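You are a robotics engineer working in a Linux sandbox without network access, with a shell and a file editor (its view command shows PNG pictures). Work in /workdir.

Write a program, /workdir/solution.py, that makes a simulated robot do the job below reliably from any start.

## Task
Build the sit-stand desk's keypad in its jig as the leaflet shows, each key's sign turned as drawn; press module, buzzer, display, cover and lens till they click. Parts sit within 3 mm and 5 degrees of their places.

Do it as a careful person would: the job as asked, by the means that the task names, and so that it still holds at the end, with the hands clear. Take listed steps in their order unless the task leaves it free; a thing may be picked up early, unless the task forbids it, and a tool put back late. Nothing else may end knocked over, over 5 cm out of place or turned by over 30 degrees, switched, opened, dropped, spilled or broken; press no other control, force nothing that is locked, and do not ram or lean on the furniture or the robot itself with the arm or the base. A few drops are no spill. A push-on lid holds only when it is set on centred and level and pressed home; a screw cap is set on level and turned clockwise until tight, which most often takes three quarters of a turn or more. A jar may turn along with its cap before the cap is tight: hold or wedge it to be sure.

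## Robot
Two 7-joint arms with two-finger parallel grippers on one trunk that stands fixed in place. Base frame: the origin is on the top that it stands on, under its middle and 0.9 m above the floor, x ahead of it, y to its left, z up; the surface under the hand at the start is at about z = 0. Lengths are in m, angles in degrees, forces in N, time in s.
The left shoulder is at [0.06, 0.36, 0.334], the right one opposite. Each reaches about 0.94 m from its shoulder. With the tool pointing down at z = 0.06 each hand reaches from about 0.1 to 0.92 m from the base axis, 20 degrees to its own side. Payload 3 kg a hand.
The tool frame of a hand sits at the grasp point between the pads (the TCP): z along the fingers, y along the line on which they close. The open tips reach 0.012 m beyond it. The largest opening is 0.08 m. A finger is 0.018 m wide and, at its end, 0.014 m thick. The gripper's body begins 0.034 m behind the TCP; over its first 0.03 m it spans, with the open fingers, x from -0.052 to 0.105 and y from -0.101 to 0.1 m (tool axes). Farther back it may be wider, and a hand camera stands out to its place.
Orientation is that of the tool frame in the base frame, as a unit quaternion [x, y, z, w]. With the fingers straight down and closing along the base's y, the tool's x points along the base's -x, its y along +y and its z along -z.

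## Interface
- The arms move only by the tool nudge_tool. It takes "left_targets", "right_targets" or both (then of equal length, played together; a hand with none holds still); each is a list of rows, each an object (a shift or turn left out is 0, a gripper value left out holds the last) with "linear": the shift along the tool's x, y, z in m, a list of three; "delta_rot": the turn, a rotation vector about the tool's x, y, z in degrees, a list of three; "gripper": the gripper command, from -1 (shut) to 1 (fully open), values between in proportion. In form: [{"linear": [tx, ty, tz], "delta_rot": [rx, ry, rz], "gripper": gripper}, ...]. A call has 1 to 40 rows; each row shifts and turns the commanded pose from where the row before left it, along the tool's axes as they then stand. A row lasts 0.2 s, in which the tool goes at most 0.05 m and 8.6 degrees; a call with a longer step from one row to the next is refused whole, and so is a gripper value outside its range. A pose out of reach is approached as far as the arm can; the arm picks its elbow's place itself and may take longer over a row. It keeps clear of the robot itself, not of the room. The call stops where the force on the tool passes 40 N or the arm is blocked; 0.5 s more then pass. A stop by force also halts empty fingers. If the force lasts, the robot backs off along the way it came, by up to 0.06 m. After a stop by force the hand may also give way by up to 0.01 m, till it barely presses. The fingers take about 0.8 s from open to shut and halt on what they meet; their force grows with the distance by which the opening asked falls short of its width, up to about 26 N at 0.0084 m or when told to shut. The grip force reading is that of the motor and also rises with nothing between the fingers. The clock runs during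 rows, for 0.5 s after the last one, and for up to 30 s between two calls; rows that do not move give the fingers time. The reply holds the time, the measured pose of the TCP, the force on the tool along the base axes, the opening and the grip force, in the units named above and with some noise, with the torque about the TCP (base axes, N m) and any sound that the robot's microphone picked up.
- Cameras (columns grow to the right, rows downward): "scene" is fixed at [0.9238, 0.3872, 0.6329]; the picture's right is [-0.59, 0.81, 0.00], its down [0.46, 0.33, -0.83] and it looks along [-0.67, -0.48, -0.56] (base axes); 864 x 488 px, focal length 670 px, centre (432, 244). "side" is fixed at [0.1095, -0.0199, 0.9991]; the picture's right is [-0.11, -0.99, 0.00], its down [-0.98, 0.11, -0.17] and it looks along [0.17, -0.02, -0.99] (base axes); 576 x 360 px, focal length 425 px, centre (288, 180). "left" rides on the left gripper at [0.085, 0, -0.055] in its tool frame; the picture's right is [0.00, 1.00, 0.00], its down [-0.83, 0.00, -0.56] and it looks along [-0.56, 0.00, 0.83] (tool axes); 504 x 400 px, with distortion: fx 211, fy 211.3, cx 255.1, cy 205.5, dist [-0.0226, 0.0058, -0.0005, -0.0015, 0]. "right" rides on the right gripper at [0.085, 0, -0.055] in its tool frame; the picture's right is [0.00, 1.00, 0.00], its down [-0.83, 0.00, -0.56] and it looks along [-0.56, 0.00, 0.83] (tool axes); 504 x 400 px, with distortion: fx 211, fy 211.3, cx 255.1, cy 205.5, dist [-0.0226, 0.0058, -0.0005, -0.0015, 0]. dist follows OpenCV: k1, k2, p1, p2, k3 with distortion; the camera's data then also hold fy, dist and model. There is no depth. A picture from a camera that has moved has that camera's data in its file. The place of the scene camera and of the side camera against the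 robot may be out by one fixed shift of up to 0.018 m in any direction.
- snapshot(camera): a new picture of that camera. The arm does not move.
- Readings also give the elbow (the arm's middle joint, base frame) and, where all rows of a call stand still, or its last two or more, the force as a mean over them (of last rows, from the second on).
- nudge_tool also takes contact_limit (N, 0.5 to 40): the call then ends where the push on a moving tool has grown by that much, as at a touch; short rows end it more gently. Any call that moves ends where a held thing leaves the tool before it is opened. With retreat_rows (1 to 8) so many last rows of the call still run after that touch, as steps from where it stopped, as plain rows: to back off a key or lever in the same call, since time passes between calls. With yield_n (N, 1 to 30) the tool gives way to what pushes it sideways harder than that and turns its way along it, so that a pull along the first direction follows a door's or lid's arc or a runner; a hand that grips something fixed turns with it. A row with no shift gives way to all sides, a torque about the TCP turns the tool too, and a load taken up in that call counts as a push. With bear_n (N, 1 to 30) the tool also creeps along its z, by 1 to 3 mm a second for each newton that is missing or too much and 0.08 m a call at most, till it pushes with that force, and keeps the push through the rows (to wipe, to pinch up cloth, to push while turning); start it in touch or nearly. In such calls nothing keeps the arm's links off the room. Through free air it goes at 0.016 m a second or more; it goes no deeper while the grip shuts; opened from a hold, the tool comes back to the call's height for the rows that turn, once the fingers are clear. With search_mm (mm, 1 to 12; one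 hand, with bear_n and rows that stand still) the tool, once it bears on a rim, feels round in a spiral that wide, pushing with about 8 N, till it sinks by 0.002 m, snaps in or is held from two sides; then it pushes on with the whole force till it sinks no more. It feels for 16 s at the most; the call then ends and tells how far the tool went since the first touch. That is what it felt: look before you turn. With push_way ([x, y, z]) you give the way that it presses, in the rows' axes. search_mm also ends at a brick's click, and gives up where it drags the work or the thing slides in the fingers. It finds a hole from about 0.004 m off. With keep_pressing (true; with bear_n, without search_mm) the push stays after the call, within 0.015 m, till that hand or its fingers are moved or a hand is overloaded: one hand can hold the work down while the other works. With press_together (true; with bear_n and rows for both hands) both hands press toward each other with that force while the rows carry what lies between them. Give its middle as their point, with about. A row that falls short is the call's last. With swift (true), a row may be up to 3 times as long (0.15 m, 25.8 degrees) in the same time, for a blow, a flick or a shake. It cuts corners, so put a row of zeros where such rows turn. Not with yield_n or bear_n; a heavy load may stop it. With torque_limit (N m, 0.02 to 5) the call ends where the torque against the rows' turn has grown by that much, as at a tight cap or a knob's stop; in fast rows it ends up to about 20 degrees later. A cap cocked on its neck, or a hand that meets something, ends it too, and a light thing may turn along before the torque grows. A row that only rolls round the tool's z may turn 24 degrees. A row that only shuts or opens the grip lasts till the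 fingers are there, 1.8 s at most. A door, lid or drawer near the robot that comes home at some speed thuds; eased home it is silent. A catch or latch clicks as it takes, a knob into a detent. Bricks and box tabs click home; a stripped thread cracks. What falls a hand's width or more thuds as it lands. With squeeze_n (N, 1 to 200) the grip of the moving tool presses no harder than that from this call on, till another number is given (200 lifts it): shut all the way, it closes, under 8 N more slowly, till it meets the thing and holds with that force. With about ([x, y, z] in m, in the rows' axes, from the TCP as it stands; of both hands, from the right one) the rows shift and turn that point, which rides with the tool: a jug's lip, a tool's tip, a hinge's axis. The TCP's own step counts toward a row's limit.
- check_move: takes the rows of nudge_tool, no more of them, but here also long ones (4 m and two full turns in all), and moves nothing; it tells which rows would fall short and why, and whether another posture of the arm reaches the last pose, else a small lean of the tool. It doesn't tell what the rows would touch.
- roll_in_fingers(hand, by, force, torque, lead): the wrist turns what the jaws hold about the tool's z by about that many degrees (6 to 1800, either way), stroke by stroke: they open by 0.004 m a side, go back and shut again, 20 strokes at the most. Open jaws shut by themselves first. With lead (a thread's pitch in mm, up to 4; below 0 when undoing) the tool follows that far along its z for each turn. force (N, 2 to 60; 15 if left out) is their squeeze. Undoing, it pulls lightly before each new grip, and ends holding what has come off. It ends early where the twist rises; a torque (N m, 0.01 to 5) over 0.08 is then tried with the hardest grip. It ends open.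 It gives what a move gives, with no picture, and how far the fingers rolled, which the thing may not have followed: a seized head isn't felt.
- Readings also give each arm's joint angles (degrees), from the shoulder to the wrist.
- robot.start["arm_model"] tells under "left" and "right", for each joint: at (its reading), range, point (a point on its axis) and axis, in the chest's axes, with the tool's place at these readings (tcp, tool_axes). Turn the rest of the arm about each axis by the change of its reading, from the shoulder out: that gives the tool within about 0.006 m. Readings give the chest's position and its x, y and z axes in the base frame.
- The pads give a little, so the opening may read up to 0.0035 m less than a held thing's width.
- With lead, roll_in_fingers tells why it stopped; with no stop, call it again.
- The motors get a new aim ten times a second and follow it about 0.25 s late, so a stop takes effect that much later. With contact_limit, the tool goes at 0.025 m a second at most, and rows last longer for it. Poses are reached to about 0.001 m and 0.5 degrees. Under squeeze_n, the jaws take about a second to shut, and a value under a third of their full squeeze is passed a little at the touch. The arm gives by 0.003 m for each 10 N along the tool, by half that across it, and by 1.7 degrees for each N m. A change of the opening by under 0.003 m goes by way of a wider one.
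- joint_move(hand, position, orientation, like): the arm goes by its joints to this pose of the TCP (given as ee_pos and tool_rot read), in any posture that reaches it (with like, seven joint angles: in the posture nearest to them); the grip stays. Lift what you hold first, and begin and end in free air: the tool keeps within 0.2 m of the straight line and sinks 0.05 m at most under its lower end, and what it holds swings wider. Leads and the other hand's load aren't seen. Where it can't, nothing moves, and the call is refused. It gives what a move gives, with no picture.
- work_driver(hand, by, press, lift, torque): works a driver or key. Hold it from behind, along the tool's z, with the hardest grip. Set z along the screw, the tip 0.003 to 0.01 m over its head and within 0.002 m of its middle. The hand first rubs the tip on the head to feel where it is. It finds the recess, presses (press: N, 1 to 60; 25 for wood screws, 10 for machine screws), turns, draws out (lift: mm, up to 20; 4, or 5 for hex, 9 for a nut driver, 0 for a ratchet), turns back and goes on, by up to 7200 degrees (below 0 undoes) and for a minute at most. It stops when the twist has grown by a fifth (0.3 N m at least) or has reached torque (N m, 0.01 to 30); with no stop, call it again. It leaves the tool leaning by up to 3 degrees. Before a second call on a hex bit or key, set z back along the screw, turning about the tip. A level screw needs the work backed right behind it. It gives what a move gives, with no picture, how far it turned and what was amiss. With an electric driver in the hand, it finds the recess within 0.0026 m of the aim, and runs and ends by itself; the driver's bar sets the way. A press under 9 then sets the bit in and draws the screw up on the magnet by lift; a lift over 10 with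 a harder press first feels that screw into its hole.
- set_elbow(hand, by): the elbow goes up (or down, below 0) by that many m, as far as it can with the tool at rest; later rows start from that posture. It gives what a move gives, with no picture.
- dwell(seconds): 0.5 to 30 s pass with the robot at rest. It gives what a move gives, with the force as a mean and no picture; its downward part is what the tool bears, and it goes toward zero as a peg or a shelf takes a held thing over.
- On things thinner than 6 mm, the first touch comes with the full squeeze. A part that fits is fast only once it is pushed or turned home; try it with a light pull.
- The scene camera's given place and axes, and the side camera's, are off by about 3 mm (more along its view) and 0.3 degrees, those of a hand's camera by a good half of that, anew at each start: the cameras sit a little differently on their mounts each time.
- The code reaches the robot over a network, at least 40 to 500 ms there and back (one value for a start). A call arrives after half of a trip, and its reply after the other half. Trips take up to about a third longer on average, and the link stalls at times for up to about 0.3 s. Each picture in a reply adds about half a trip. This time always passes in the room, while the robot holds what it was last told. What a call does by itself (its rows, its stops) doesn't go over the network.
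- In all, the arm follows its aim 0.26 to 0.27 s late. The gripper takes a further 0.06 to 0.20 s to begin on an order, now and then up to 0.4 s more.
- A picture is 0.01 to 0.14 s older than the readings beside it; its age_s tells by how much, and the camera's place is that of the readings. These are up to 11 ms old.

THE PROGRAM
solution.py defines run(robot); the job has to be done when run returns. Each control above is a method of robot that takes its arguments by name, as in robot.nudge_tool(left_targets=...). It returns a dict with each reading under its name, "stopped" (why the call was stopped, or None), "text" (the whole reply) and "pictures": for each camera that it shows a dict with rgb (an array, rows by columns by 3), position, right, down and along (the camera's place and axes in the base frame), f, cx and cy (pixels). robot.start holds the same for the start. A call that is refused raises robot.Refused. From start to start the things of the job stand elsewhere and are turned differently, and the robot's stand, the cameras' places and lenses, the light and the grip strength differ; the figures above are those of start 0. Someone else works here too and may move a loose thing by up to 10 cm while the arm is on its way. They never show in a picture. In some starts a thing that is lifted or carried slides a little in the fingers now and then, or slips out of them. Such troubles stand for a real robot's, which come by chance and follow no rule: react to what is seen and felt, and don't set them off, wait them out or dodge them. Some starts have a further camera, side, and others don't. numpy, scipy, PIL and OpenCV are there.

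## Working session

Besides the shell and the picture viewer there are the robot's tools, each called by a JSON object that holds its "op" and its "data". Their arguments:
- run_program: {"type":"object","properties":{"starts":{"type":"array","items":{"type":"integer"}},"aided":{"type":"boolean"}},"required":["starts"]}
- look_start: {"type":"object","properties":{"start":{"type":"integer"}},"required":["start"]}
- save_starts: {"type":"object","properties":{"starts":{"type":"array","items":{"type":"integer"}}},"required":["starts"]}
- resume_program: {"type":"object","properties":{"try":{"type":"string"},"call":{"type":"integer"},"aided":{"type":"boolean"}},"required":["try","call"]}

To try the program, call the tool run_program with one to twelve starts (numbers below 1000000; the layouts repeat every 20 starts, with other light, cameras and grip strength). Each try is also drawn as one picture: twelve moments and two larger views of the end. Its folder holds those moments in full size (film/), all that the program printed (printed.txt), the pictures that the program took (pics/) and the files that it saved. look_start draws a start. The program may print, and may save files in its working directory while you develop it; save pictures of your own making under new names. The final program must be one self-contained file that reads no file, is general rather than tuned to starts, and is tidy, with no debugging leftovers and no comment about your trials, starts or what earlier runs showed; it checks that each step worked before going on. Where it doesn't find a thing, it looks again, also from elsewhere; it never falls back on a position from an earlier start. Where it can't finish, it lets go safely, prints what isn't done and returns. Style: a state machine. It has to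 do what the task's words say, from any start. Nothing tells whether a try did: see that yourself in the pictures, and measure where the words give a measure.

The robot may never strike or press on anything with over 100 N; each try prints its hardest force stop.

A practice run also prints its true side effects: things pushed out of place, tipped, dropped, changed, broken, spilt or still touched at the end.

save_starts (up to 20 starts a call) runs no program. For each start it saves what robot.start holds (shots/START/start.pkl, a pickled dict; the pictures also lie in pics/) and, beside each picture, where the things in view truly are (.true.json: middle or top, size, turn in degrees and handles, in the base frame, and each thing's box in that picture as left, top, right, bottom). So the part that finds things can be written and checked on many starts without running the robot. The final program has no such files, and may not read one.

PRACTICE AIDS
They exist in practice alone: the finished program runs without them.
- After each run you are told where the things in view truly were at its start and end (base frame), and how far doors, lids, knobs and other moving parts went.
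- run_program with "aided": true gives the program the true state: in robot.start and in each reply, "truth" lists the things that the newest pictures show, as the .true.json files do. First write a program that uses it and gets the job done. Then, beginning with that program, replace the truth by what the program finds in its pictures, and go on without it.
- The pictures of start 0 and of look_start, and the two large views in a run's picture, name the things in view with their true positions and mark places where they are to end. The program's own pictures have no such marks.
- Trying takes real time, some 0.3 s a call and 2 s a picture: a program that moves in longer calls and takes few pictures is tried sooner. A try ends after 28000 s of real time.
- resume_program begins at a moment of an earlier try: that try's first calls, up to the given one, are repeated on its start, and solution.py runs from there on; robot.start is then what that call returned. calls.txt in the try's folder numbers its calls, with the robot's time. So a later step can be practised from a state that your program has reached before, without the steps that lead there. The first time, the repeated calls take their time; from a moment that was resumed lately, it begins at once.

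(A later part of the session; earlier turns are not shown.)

View /workdir/v/a.png

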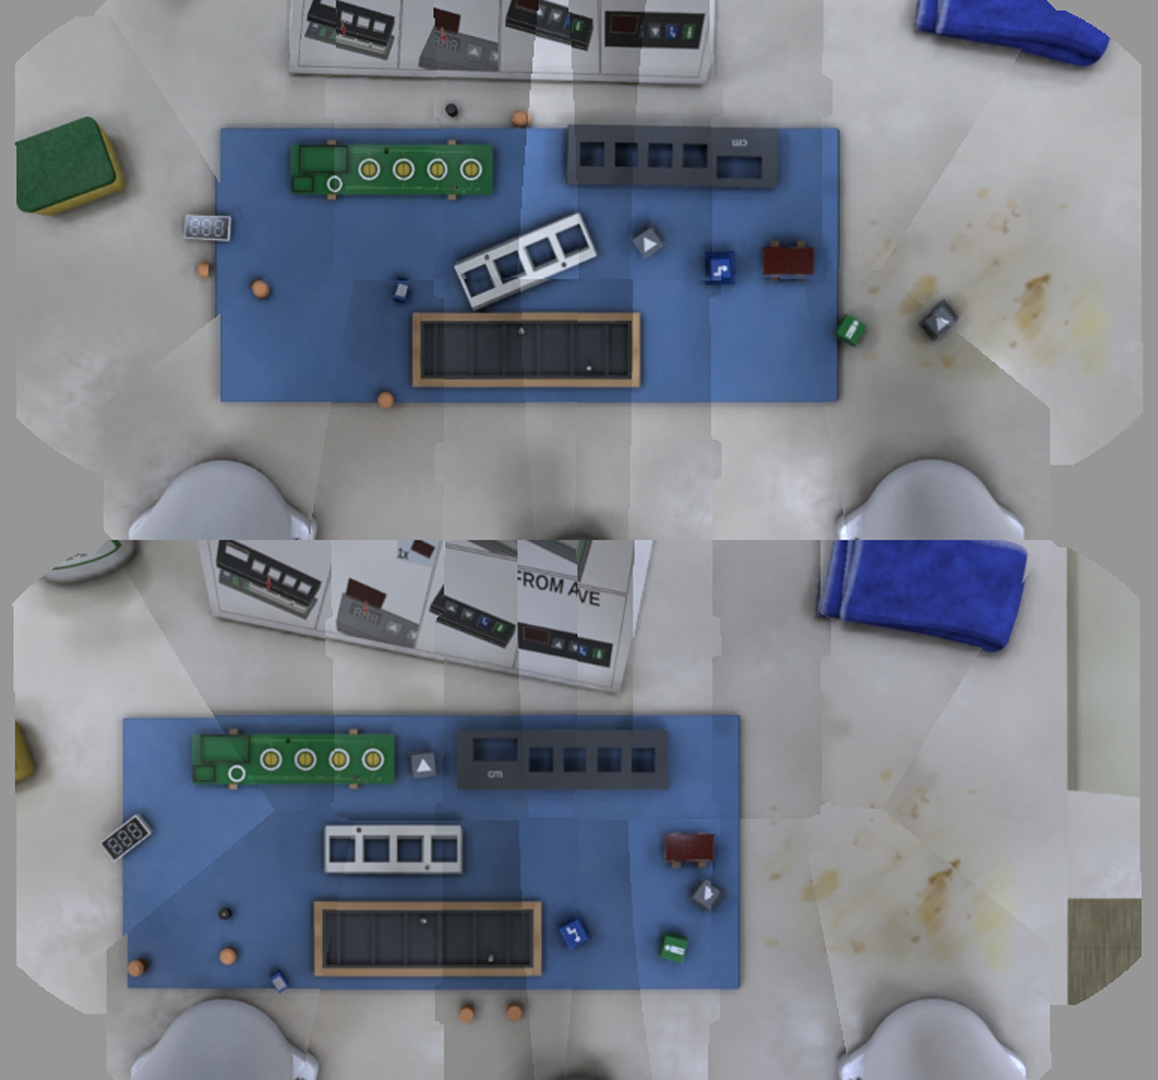

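```bash
cd /workdir && ls -la . src dev runs && wc -l src/*.py dev/*.py && cat src/a_geometry.py
```

```text
.:
total 68
drwxr-xr-x 10 agent agent  4096 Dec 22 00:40 .
drwxr-xr-x 22 root  root   4096 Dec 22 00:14 ..
drwxr-xr-x  2 agent agent  4096 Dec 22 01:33 __pycache__
drwxr-xr-x  3 agent agent  4096 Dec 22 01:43 dev
drwxr-xr-x  2 agent agent  4096 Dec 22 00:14 pics
drwxr-xr-x 23 agent agent  4096 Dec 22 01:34 runs
drwxr-xr-x 22 agent agent  4096 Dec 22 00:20 shots
-rw-r--r--  1 agent agent 27357 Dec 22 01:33 solution.py
drwxr-xr-x  2 agent agent  4096 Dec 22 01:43 src
drwxr-xr-x  3 agent agent  4096 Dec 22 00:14 start0
drwxr-xr-x  2 agent agent  4096 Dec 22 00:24 v

dev:
total 152
drwxr-xr-x  3 agent agent 4096 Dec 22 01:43 .
drwxr-xr-x 10 agent agent 4096 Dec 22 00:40 ..
-rw-r--r--  1 agent agent 1158 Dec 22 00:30 P1.pkl
-rw-r--r--  1 agent agent 1518 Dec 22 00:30 P2.pkl
drwxr-xr-x  2 agent agent 4096 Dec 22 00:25 __pycache__
-rwxr-xr-x  1 agent agent  151 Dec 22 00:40 build.sh
-rw-r--r--  1 agent agent 1813 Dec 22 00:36 cal4.pkl
-rw-r--r--  1 agent agent  196 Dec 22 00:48 calls.py
-rw-r--r--  1 agent agent  494 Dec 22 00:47 common.py
-rw-r--r--  1 agent agent 1107 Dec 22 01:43 data.py
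-rw-r--r--  1 agent agent 2249 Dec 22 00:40 e1.py
-rw-r--r--  1 agent agent 6443 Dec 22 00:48 e2.py
-rw-r--r--  1 agent agent 7264 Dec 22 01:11 e3.py
-rw-r--r--  1 agent agent 4737 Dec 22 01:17 e4.py
-rw-r--r--  1 agent agent 3556 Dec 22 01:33 e5.py
-rw-r--r--  1 agent agent 2037 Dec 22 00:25 explib.py
-rw-r--r--  1 agent agent 5095 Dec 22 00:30 fit0.py
-rw-r--r--  1 agent agent 1445 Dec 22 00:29 geo.py
-rw-r--r--  1 agent agent 1705 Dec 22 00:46 lib.py
-rw-r--r--  1 agent agent 1550 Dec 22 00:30 m1.py
-rw-r--r--  1 agent agent 1072 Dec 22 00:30 m2.py
-rw-r--r--  1 agent agent 3263 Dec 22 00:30 m3.py
-rw-r--r--  1 agent agent  928 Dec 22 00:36 m4.py
-rw-r--r--  1 agent agent 1938 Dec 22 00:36 m5.py
-rw-r--r--  1 agent agent 1521 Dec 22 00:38 m6.py
-rw-r--r--  1 agent agent  877 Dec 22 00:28 mont.py
-rw-r--r--  1 agent agent 1499 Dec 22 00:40 recorder.py
-rw-r--r--  1 agent agent 1275 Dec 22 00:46 t1.py
-rw-r--r--  1 agent agent  903 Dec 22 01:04 t2.py
-rw-r--r--  1 agent agent  363 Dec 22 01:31 t3.py
-rw-r--r--  1 agent agent 2039 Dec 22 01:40 t4.py
-rw-r--r--  1 agent agent 1413 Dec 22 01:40 t5.py
-rw-r--r--  1 agent agent  762 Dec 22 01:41 t6.py
-rw-r--r--  1 agent agent 1120 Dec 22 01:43 t7.py

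runs:
total 92
drwxr-xr-x 23 agent agent 4096 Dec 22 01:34 .
drwxr-xr-x 10 agent agent 4096 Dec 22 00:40 ..
drwxr-xr-x  4 agent agent 4096 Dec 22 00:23 002_start0
drwxr-xr-x  4 agent agent 4096 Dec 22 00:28 003_start0
drwxr-xr-x  4 agent agent 4096 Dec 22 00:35 004_start0
drwxr-xr-x  4 agent agent 4096 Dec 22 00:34 004_start1
drwxr-xr-x  4 agent agent 4096 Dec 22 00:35 004_start2
drwxr-xr-x  4 agent agent 4096 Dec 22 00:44 005_start0
drwxr-xr-x  4 agent agent 4096 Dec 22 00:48 006_start0
drwxr-xr-x  4 agent agent 4096 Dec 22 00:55 007_start0
drwxr-xr-x  4 agent agent 4096 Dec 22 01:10 008_start0
drwxr-xr-x  4 agent agent 4096 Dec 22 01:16 009_start0
drwxr-xr-x  4 agent agent 4096 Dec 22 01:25 010_start0
drwxr-xr-x  4 agent agent 4096 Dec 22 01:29 011_start22
drwxr-xr-x  4 agent agent 4096 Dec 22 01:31 011_start24
drwxr-xr-x  4 agent agent 4096 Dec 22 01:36 012_start22
drwxr-xr-x  4 agent agent 4096 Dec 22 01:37 012_start24
drwxr-xr-x  4 agent agent 4096 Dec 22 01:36 012_start25
drwxr-xr-x  4 agent agent 4096 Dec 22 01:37 012_start27
drwxr-xr-x  4 agent agent 4096 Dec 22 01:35 012_start29
drwxr-xr-x  4 agent agent 4096 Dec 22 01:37 012_start33
drwxr-xr-x  4 agent agent 4096 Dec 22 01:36 012_start34
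drwxr-xr-x  4 agent agent 4096 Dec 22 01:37 012_start37

src:
total 56
drwxr-xr-x  2 agent agent  4096 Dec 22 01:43 .
drwxr-xr-x 10 agent agent  4096 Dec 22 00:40 ..
-rw-r--r--  1 agent agent  4065 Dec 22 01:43 a_geometry.py
-rw-r--r--  1 agent agent 10216 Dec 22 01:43 b_shapes.py
-rw-r--r--  1 agent agent  8849 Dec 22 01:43 c_vision.py
-rw-r--r--  1 agent agent  8585 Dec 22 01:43 d_search.py
-rw-r--r--  1 agent agent  4466 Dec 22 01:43 f_arm.py
  125 src/a_geometry.py
  231 src/b_shapes.py
  180 src/c_vision.py
  171 src/d_search.py
  102 src/f_arm.py
    7 dev/calls.py
    4 dev/common.py
   20 dev/data.py
   31 dev/e1.py
  104 dev/e2.py
  112 dev/e3.py
   85 dev/e4.py
   68 dev/e5.py
   39 dev/explib.py
   93 dev/fit0.py
   25 dev/geo.py
   27 dev/lib.py
   20 dev/m1.py
   20 dev/m2.py
   42 dev/m3.py
   18 dev/m4.py
   31 dev/m5.py
   21 dev/m6.py
   14 dev/mont.py
   31 dev/recorder.py
   27 dev/t1.py
   16 dev/t2.py
   10 dev/t3.py
   27 dev/t4.py
   21 dev/t5.py
   11 dev/t6.py
   16 dev/t7.py
 1749 total
import itertools
from dataclasses import dataclass, field
from functools import cached_property

import cv2
import numpy as np
from scipy.spatial.transform import Rotation

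MM = 0.001
X, Y, Z = np.eye(3)


# ---------------------------------------------------------------- geometry

def unit(v):
    return v / (np.linalg.norm(v, axis=-1, keepdims=True) + 1e-12)


def turn(axis, degrees=1.0):
    """Rotation matrix about an axis; with one argument, from a rotation vector in degrees."""
    return Rotation.from_rotvec(np.asarray(axis, float) * degrees, degrees=True).as_matrix()


def turn_of(rotation):
    return Rotation.from_matrix(rotation).as_rotvec(degrees=True)


def wrap(degrees, period=360.0):
    return (degrees + period / 2) % period - period / 2


def angle_between(a, b):
    return float(np.degrees(np.arccos(np.clip(unit(a) @ unit(b), -1, 1))))


def swing(a, b):
    """Rotation vector (degrees) of the shortest turn from direction a to direction b."""
    return unit(np.cross(a, b)) * angle_between(a, b)


def make_pose(position=(0, 0, 0), rotation=None):
    pose = np.eye(4)
    pose[:3, 3] = position
    if rotation is not None:
        pose[:3, :3] = rotation
    return pose


def flat_pose(position, yaw):
    return make_pose(position, turn(Z, yaw))


def inverse(pose):
    return make_pose(-pose[:3, :3].T @ pose[:3, 3], pose[:3, :3].T)


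def apply(pose, points):
    return np.asarray(points) @ pose[:3, :3].T + pose[:3, 3]


def shifted(pose, shift):
    return make_pose(pose[:3, 3] + shift, pose[:3, :3])


def yaw_of(pose):
    return float(np.degrees(np.arctan2(pose[1, 0] - pose[0, 1], pose[0, 0] + pose[1, 1])))


def tilt_of(pose):
    return angle_between(pose[:3, 2], Z)


def gap_between(a, b):
    """Distance and angle between two poses."""
    return (float(np.linalg.norm(a[:3, 3] - b[:3, 3])),
            float(np.linalg.norm(turn_of(a[:3, :3].T @ b[:3, :3]))))


@dataclass
class Block:
    """A solid box, or a cylinder along its z."""
    pose: np.ndarray
    half: np.ndarray
    round: bool = False

    @staticmethod
    def of(x, y, z, round=False):
        """From three (low, high) ranges in mm."""
        ranges = np.sort(np.array([x, y, z], float)) * MM
        return Block(make_pose(ranges.mean(1)), np.ptp(ranges, axis=1) / 2, round)

    def at(self, pose, grow=0.0):
        return Block(pose @ self.pose, self.half + grow, self.round)

    def distance(self, points):
        """Distance from the surface, below zero inside."""
        local = np.abs(apply(inverse(self.pose), points))
        beyond = local - self.half
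        if self.round:
            beyond = np.c_[np.hypot(local[:, 0], local[:, 1]) - self.half[0], beyond[:, 2]]
        return np.linalg.norm(np.maximum(beyond, 0), axis=1) + np.minimum(beyond.max(1), 0)

    def hides(self, points, eye):
        """Which of the points the block hides from the eye."""
        to_local = inverse(self.pose)
        start = apply(to_local, points)
        way = apply(to_local, eye) - start + 1e-12
        a, b = (-self.half - start) / way, (self.half - start) / way
        enter, leave = np.minimum(a, b).max(1), np.maximum(a, b).min(1)
        if self.round:
            length = (way[:, :2] ** 2).sum(1)
            nearest = -(start[:, :2] * way[:, :2]).sum(1) / length
            miss = ((start[:, :2] + nearest[:, None] * way[:, :2]) ** 2).sum(1)
            chord = np.sqrt(np.maximum(self.half[0] ** 2 - miss, 0) / length)
            enter, leave = np.maximum(enter, nearest - chord), np.minimum(leave, nearest + chord)
        return np.maximum(enter, 0) < np.minimum(leave, 1)

    def skin(self, spacing):
        """Points spread over the surface."""
        ticks = [np.linspace(-1, 1, 2 * int(np.ceil(h / spacing)) + 1) for h in self.half]
        grid = np.stack(np.meshgrid(*ticks), -1).reshape(-1, 3)
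        grid = grid[(np.abs(grid) > 1 - 1e-9).any(1)]
        if self.round:
            grid[:, :2] = unit(grid[:, :2]) * np.abs(grid[:, :2]).max(1, keepdims=True)
        return apply(self.pose, grid * self.half)
```

```bash
cd /workdir && cat src/b_shapes.py
```

```text
# ---------------------------------------------------------------- the parts and the leaflet's steps

class Shape:
    """A rigid thing as a camera sees it: points along its edges, and the solids that hide them.

    Measures are given in mm. An edge point shows when either of its two normals faces the camera.
    """

    def __init__(self, spacing):
        self.spacing = spacing
        self.edges = np.zeros((0, 4, 3))
        self.blocks = []

    def add(self, points, tangents, first, second):
        rows = np.stack(np.broadcast_arrays(np.asarray(points) * MM, tangents, first, second), 1)
        self.edges = np.concatenate([self.edges, rows])
        return self

    def line(self, a, b, first=Z, second=Z):
        a, b = np.array(a, float), np.array(b, float)
        count = max(1, int(np.linalg.norm(b - a) / self.spacing))
        along = (np.arange(count)[:, None] + 1) / (count + 1)
        return self.add(a + (b - a) * along, unit(b - a), first, second)

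    def polygon(self, corners, z):
        for a, b in zip(corners, corners[1:] + corners[:1]):
            self.line((*a, z), (*b, z))
        return self

    def rect(self, x, y, length, width, z, face=Z, wall=0):
        """A level rectangle. It shows with its face, or with its wall (1 outer, -1 inner)."""
        centre, half = np.array([x, y, z], float), np.array([length, width, 0]) / 2
        for out, along in ((X, Y), (Y, X), (-X, Y), (-Y, X)):
            middle = centre + out * half
            self.line(middle - along * half, middle + along * half, face, wall * out)
        return self

    def circle(self, x, y, radius, z, face=Z, wall=0):
        angles = np.linspace(0, 2 * np.pi, max(10, int(6.3 * radius / self.spacing)), endpoint=False)
        out = np.c_[np.cos(angles), np.sin(angles), 0 * angles]
        return self.add([x, y, z] + radius * out, np.cross(Z, out), face, wall * out)

    def solid(self, length, width, low, high, round=False, at=(0, 0)):
        self.blocks.append(Block.of((at[0] - length / 2, at[0] + length / 2),
                                    (at[1] - width / 2, at[1] + width / 2), (low, high), round))
        return self

    def box(self, length, width, low, high, foot=True):
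        self.rect(0, 0, length, width, high, Z, 1).solid(length, width, low, high)
        if foot:
            self.rect(0, 0, length, width, low, -Z, 1)
        if high - low > 3:
            for i, j in itertools.product((-1, 1), repeat=2):
                corner = (i * length / 2, j * width / 2)
                self.line((*corner, low), (*corner, high), i * X, j * Y)
        return self

    def drum(self, radius, low, high, foot=True):
        self.circle(0, 0, radius, high, Z, 1).solid(2 * radius, 2 * radius, low, high, round=True)
        return self.circle(0, 0, radius, low, -Z, 1) if foot else self

    @cached_property
    def skin(self):
        return np.concatenate([block.skin(max(2 * MM, block.half.max() / 8)) for block in self.blocks])

    @cached_property
    def centre(self):
        return (self.skin.min(0) + self.skin.max(0)) / 2

    @cached_property
    def size(self):
        return np.ptp(self.skin, axis=0)

    def blocks_at(self, pose, grow=0.0):
        return [block.at(pose, grow) for block in self.blocks]

    def turned(self, pose, rotation):
        """The pose after a turn about the shape's centre, given in the shape's own axes."""
        return pose @ make_pose(self.centre - rotation @ self.centre, rotation)

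    def resting(self, place, rotation, level):
        """The pose in which the shape rests on a level, with its centre over a place."""
        position = np.r_[place[:2], 0] - rotation @ self.centre
        position[2] = level - (self.skin @ rotation[2]).min()
        return make_pose(position, rotation)

    def seen_from(self, eye):
        """The edge points that show from an eye in the shape's own frame, and their tangents."""
        to_eye = unit(eye - self.edges[:, 0])
        facing = np.einsum('nij,nj->ni', self.edges[:, 2:], to_eye).max(1) > 0.15
        points, tangents = self.edges[facing, 0], self.edges[facing, 1]
        for block in self.blocks:
            way, radius = eye - block.pose[:3, 3], block.half[0]
            if block.round and block.half[2] > 2 * MM and np.hypot(*way[:2]) > 0.4 * np.linalg.norm(way):
                angles = np.arctan2(way[1], way[0]) + np.array([-1, 1]) * np.arccos(radius / np.hypot(*way[:2]))
                sides = [[radius * np.cos(a), radius * np.sin(a), z * block.half[2]]
                         for a in angles for z in np.linspace(-0.7, 0.7, 5)]
                points = np.r_[points, apply(block.pose, sides)]
                tangents = np.r_[tangents, np.tile(Z, (len(sides), 1))]
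        shown = np.ones(len(points), bool)
        for block in self.blocks:
            shown &= ~block.at(np.eye(4), -0.3 * MM).hides(points, eye)
        return points[shown], tangents[shown]


# Places on the keypad in mm: x runs from the display's end to the keys' end, y to the rear.
KEYS_X = (-22, 12, 46, 80)
PINS = ((-5, 18.5), (63, -18.5))
DISPLAY_AT, MODULE_AT, BUZZER_AT, FRAME_AT = (-68, 10.4), (-89, -14.4), (-57, -14.4), (29, 0)
NEITHER = np.zeros(3)


def jig_shape():
    """The wooden jig with the keypad's shell in it; its origin is level with the wood's top."""
    shape = Shape(5).solid(227.2, 75.2, -7, 0).rect(0, 0, 211.2, 59.2, 0)
    shape.rect(0, 0, 227.2, 75.2, 0, NEITHER, -1).rect(0, 0, 227.2, 75.2, 0, NEITHER, 1)
    for pin in PINS:
        shape.solid(4, 4, 0, 8, round=True, at=pin)
    return shape


def board_shape():
    shape = Shape(2.5).solid(202, 50, 0, 1.6).rect(0, 0, 201.6, 49.8, 1.6, NEITHER, -1)
    for x in KEYS_X:
        shape.circle(x, 0, 10.56, 3.7, NEITHER, -1).circle(x, 0, 8.44, 3.7, NEITHER, 1).circle(x, 0, 6.1, 1.9)
    shape.circle(*BUZZER_AT, 8.0, 3.7, NEITHER, -1).circle(*BUZZER_AT, 6.3, 3.7, NEITHER, 1)
    for x, y in PINS:
        shape.circle(x, y, 2.6, 1.6)
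    return shape


def frame_shape():
    shape = Shape(3).box(134.8, 46, 0, 10.5)
    for z, face in ((10.5, Z), (0, -Z)):
        for x in KEYS_X:
            shape.rect(x - FRAME_AT[0], 0, 26.75, 26.75, z, face)
        for x, y in PINS:
            shape.circle(x - FRAME_AT[0], y, 2.5, z, face)
    return shape


def cover_shape():
    shape = Shape(3).box(209.7, 58, 0, 13.7).rect(*DISPLAY_AT, 43.8, 22.2, 13.7)
    for x in KEYS_X:
        shape.rect(x, 0, 23.7, 23.7, 13.7)
    return shape


def key_shape(sign, head=None):
    shape = Shape(1.6).box(21.6, 21.6, 4.1, 15.6, foot=False).box(26.1, 26.1, 0, 4.1)
    shape.rect(0, 0, 18, 18, 0, -Z).polygon(sign, 15.6)
    return shape.circle(*head, 15.6) if head else shape


@dataclass(eq=False)
class Kind:
    """A kind of part. The fingers hold it by the first solid of its shape."""
    name: str
    shape: Shape
    colour: tuple           # logarithms of red / green, blue / green and brightness, against the table
    tips: float = 0         # mm from the part's bottom up to the fingertips
    period: int = 360       # degrees after which it is the same again; 0 if it is round
    closing: int = 1        # the axis along which the fingers close to put it in

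    @property
    def body(self):
        return self.shape.blocks[0]

    @property
    def small(self):
        return self.shape.size[0] < 0.06


GREY = (-0.09, 0.14)
MAT_COLOUR = (-0.31, 0.38, -0.5)
JIG = Kind('jig', jig_shape(), (*GREY, -0.95))
BOARD = Kind('circuit board', board_shape(), (-0.65, -0.38, -0.75), tips=-1)
MODULE = Kind('radio module', Shape(1.2).box(17.8, 11.8, 0, 8.4).rect(0, 0, 11.9, 9, 9.5).solid(12, 9, 8, 9.5),
              (-0.5, 0.7, -0.6), tips=3.5, period=180)
BUZZER = Kind('buzzer', Shape(1.0).drum(5.7, 0, 9.4).circle(0, 0, 1.2, 9.4), (-0.03, 0.04, -1.3),
              tips=3.5, period=0)
DISPLAY = Kind('display', Shape(2).box(45.8, 23.9, 0, 10).rect(0, 0, 43.5, 21.6, 10), (-0.04, 0.02, -1.0),
               tips=3.5, period=180, closing=0)
DOME = Kind('key dome', Shape(1.0).drum(7.9, 0, 7.2).drum(5.4, 7.2, 9.6, foot=False), (0.31, -0.28, -0.1),
            tips=3, period=0)
FRAME = Kind('key frame', frame_shape(), (-0.03, 0.03, 0.15), tips=3.5, period=180)
ARROW = Kind('arrow key', key_shape([(0, 6.6), (7.2, -5.6), (-7.2, -5.6)]), (*GREY, -0.55), tips=8)
SIT = Kind('sit key', key_shape([(-3.6, 2.7), (-0.9, 2.7), (-0.9, -1.7), (4.6, -1.9), (4.8, -8.7), (2.1, -8.7),
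                                 (2.1, -4.5), (-3.4, -4.3)], (-2, 6, 2.6)), (-0.6, 0.72, -0.7), tips=8)
STAND = Kind('stand key', key_shape([(-2.9, 3.9), (2.9, 3.9), (2.8, -9.3), (-2.8, -9.3)], (0, 6.9, 2.55)),
             (-0.88, -0.47, -0.8), tips=8)
COVER = Kind('cover', cover_shape(), (*GREY, -0.85), tips=5)
LENS = Kind('lens', Shape(2).box(49.6, 27, 4, 5.7).solid(43, 21, 0, 4), (0.74, -0.04, -1.3), tips=3.7, period=180)


@dataclass(eq=False)
class Step:
    """One part's place on the keypad, in mm from the middle of the board's underside."""
    kind: Kind
    at: tuple
    seat: float             # height of the part's bottom when it is home
    entry: float            # how far above that it first meets its guides
    guide: Kind             # the part that it is lined up with
    yaw: float = 0
    clicks: bool = False
    floor: float = 0        # height, over the seat, of what lies under the fingertips

    @property
    def pose(self):
        return flat_pose(np.array([*self.at, self.seat]) * MM, self.yaw)


STEPS = [
    Step(BOARD, (0, 0), 0, 12, JIG, floor=1.3),
    Step(MODULE, MODULE_AT, 1.6, 3, BOARD, clicks=True),
    Step(BUZZER, BUZZER_AT, 1.6, 3, BOARD, clicks=True),
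    Step(DISPLAY, DISPLAY_AT, 1.6, 3, BOARD, clicks=True),
    *[Step(DOME, (x, 0), 1.6, 3, BOARD) for x in KEYS_X],
    Step(FRAME, FRAME_AT, 1.6, 11, BOARD),
    Step(ARROW, (KEYS_X[0], 0), 6.1, 6, FRAME),
    Step(ARROW, (KEYS_X[1], 0), 6.1, 6, FRAME, yaw=180),
    Step(SIT, (KEYS_X[2], 0), 6.1, 6, FRAME),
    Step(STAND, (KEYS_X[3], 0), 6.1, 6, FRAME),
    Step(COVER, (0, 0), 1.2, 10, FRAME, clicks=True),
    Step(LENS, DISPLAY_AT, 10.9, 4, COVER, clicks=True, floor=4),
]

# Heights as the arms read them.
TABLE_TOP, MAT_TOP, JIG_TOP, BOARD_SEAT = 0.5 * MM, 9.0 * MM, 16.0 * MM, 15.2 * MM
```

```bash
cd /workdir && cat src/c_vision.py
```

```text
# ---------------------------------------------------------------- pictures and edge fitting

CAMERA = make_pose((0.085, 0, -0.055), turn(Y, -34.25) @ turn(Z, 90))
FULL_OPENING = 0.08
TIP = 12 * MM


def finger_blocks(opening):
    """The two fingers in the tool frame."""
    inner = opening / MM / 2
    return [Block.of((-wide, wide), (side * (inner + near), side * (inner + far)), span)
            for wide, near, far, span in ((9, 0, 14, (-7, 12)), (10, 6, 21, (-18, -3)), (11, 8, 28, (-34, -18)))
            for side in (-1, 1)]


@dataclass
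class Mount:
    """What is known of one hand camera's errors."""
    error: np.ndarray = field(default_factory=lambda: np.zeros(7))      # shift, turn and scale in its own frame
    offsets: list = field(default_factory=list)                         # its stated places against the tool's
    white: np.ndarray = field(default_factory=lambda: np.ones(3))       # the table's colour in its pictures

    def balance(self, views):
        pixels = np.concatenate([view.rgb[:250:5, ::5].reshape(-1, 3) for view in views])
        by_blue = pixels[np.argsort(pixels[:, 2] / (pixels[:, 0] + 1))]
        self.white = np.median(by_blue[len(pixels) // 12:len(pixels) // 3], axis=0)


def likeness(rgb, colour):
    """From 0 to 1: how much white-balanced pixels look like a colour, in shade or with some gloss."""
    rgb = np.maximum(rgb, 0) + 0.02
    hue = np.stack([np.log(rgb[..., 0] / rgb[..., 1]), np.log(rgb[..., 2] / rgb[..., 1])], -1)
    strength = np.hypot(*colour[:2])
    along = np.array(colour[:2]) / strength
    return np.exp(-((hue @ along - strength) / (0.08 + 0.35 * strength)) ** 2
                  - ((hue @ [-along[1], along[0]]) / (0.07 + 0.15 * strength)) ** 2
                  - ((np.log(rgb.mean(-1)) - colour[2]) / 0.8) ** 2)


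class View:
    """One picture of a hand camera, with the pose of the tool that carried it."""

    def __init__(self, picture, tool, opening, mount):
        self.rgb = cv2.GaussianBlur(np.asarray(picture['rgb'], np.float32), (0, 0), 0.5)
        axes = Rotation.from_matrix(np.c_[picture['right'], picture['down'], picture['along']])
        self.stated = make_pose(picture['position'], axes.as_matrix())
        self.focal = np.array([picture['f'], picture.get('fy', picture['f'])])
        self.centre = np.array([picture['cx'], picture['cy']])
        self.distortion = np.array(picture.get('dist', np.zeros(5)), float)
        self.mount = mount
        mount.offsets.append(self.stated[:3, 3] - (tool @ CAMERA)[:3, 3])
        self.remount()
        self.open = np.zeros(self.rgb.shape[:2], np.uint8)
        self.open[4:-4, 4:-4] = 1
        for block in [*finger_blocks(opening), Block.of((-24, 22), (-102, 102), (-60, -34))]:
            outline = self.project(block.at(self.tool, 1.0 * MM).skin(0.03))
            cv2.fillConvexPoly(self.open, cv2.convexHull(outline.round().astype(np.int32)), 0)

    def remount(self):
        """Takes over what the mount knows by now."""
        error, nominal = self.mount.error, shifted(self.stated, -np.median(self.mount.offsets, axis=0))
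        self.tool = nominal @ inverse(CAMERA)
        self.camera = nominal @ make_pose(error[:3], turn(error[3:6]))
        self.eye = self.camera[:3, 3]
        self.zoom = 1 + error[6]

    def project(self, points):
        local = (np.asarray(points) - self.eye) @ self.camera[:3, :3]
        depth = np.maximum(local[..., 2], 1e-3)
        x, y = np.clip(local[..., 0] / depth, -3, 3), np.clip(local[..., 1] / depth, -3, 3)
        k1, k2, p1, p2, k3 = self.distortion
        r2 = np.minimum(x * x + y * y, 3)
        radial = 1 + r2 * (k1 + r2 * (k2 + r2 * k3))
        bent = np.stack([x * radial + 2 * p1 * x * y + p2 * (r2 + 2 * x * x),
                         y * radial + p1 * (r2 + 2 * y * y) + 2 * p2 * x * y], -1)
        return bent * self.focal * self.zoom + self.centre

    def rays(self, pixels):
        plain = (np.asarray(pixels, float).reshape(-1, 1, 2) - self.centre) / (self.focal * self.zoom)
        ideal = cv2.undistortPoints(plain, np.eye(3), self.distortion)[:, 0]
        return unit(np.c_[ideal, np.ones(len(ideal))] @ self.camera[:3, :3].T)

    def sample(self, pixels):
        pixels = np.asarray(pixels, np.float32)
        return cv2.remap(self.rgb, pixels[..., 0], pixels[..., 1], cv2.INTER_CUBIC, None, cv2.BORDER_REPLICATE)

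    def colours(self, points):
        pixels = self.project(points if points.ndim == 3 else points[None])
        return self.sample(pixels).reshape(points.shape) / self.mount.white

    def shows(self, points, blocks=()):
        pixels = np.clip(self.project(points).round().astype(int), 0, np.array(self.open.shape[::-1]) - 1)
        shown = self.open[pixels[..., 1], pixels[..., 0]] > 0
        for block in blocks:
            shown &= ~block.hides(points, self.eye)
        return shown

    def find_edges(self, points, tangents, reach):
        """Looks across each model edge: where the picture's edge lies, its normal and its strength."""
        pixels = self.project(points)
        along = unit(self.project(points + 1e-4 * tangents) - pixels)
        normals = np.c_[-along[:, 1], along[:, 0]]
        steps = np.arange(-reach - 1, reach + 1.01, 0.25)
        across = pixels[:, None] + normals[:, None] * steps[:, None]
        profile = sum(self.sample(across + k * along[:, None]) for k in (-1, 0, 1)) / 3
        slope = np.linalg.norm(profile[:, 4:] - profile[:, :-4], axis=2)
        before, middle, after = slope[:, :-2], slope[:, 1:-1], slope[:, 2:]
        steps = steps[3:-3]
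        peaks = np.where((middle > before) & (middle >= after), middle, 0)
        best = np.arange(len(points)), (np.sqrt(peaks) * np.exp(-(steps / reach) ** 2)).argmax(1)
        bend = np.minimum(before[best] - 2 * middle[best] + after[best], -1e-6)
        offsets = steps[best[1]] + 0.25 * np.clip(0.5 * (before[best] - after[best]) / bend, -1, 1)
        return pixels + normals * offsets[:, None], normals, peaks[best]


@dataclass
class Fit:
    pose: np.ndarray
    score: float
    count: int

    @property
    def evidence(self):
        """Grows with each edge point that is found and falls with each one that is missing."""
        return self.count * (self.score - 0.3)


def fit_shape(shape, start, views, freedom, reaches=(5, 3, 2, 1.5), blocks=(), axes=np.eye(3), mount=None):
    """Moves a shape until its edges lie on the pictures' edges.

    freedom holds how far it may plausibly be from start: three shifts (mm) and three turns
    (degrees) along axes. If mount is given, the camera's mount is fitted too.
    The score is the share of the edge points that found a clear edge right under them.
    """
    scale = np.r_[np.array(freedom[:3]) * MM, freedom[3:]]
    if mount is not None:
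        scale = np.r_[scale, [3 * MM] * 3, [0.3] * 3, 0.002]
        first_error = mount.error
    pivot = apply(start, shape.centre)

    def pose_for(state):
        change = state * scale
        if mount is not None:
            mount.error = first_error + change[6:]
            for view in views:
                view.remount()
        rotation = turn(axes @ change[3:6])
        return make_pose(pivot - rotation @ pivot + axes @ change[:3], rotation) @ start

    def misses(state):
        pose = pose_for(state)
        return np.concatenate([((view.project(apply(pose, points)) - found) * normals).sum(1)
                               for view, points, found, normals in matches])

    state = np.zeros(len(scale))
    for reach in reaches:
        pose, matches, strengths = pose_for(state), [], []
        for view in views:
            points, tangents = shape.seen_from(apply(inverse(pose), view.eye))
            shown = view.shows(apply(pose, points), blocks) if len(points) else np.zeros(0, bool)
            if shown.any():
                found, normals, strength = view.find_edges(
                    apply(pose, points[shown]), tangents[shown] @ pose[:3, :3].T, reach)
                matches.append((view, points[shown], found, normals))
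                strengths.append(strength)
        if not matches:
            return Fit(pose, 0.0, 0)
        trust = np.clip((np.concatenate(strengths) - 2) / 8, 0, 1)
        miss = misses(state)
        slopes = np.stack([(misses(state + step) - miss) / 1e-3 for step in 1e-3 * np.eye(len(state))], 1)
        change = np.zeros(len(state))
        for width in (reach / 2, reach / 3, reach / 4, reach / 4):
            weights = trust / (1 + ((miss + slopes @ change) / width) ** 2) / (2 * width) ** 2
            weighted = slopes.T * weights
            change = -np.linalg.solve(weighted @ slopes + np.eye(len(state)), weighted @ miss + state)
        state = state + change
    score = np.mean(trust * np.exp(-(misses(state) / 0.8) ** 2))
    return Fit(pose_for(state), float(score), len(trust))
```

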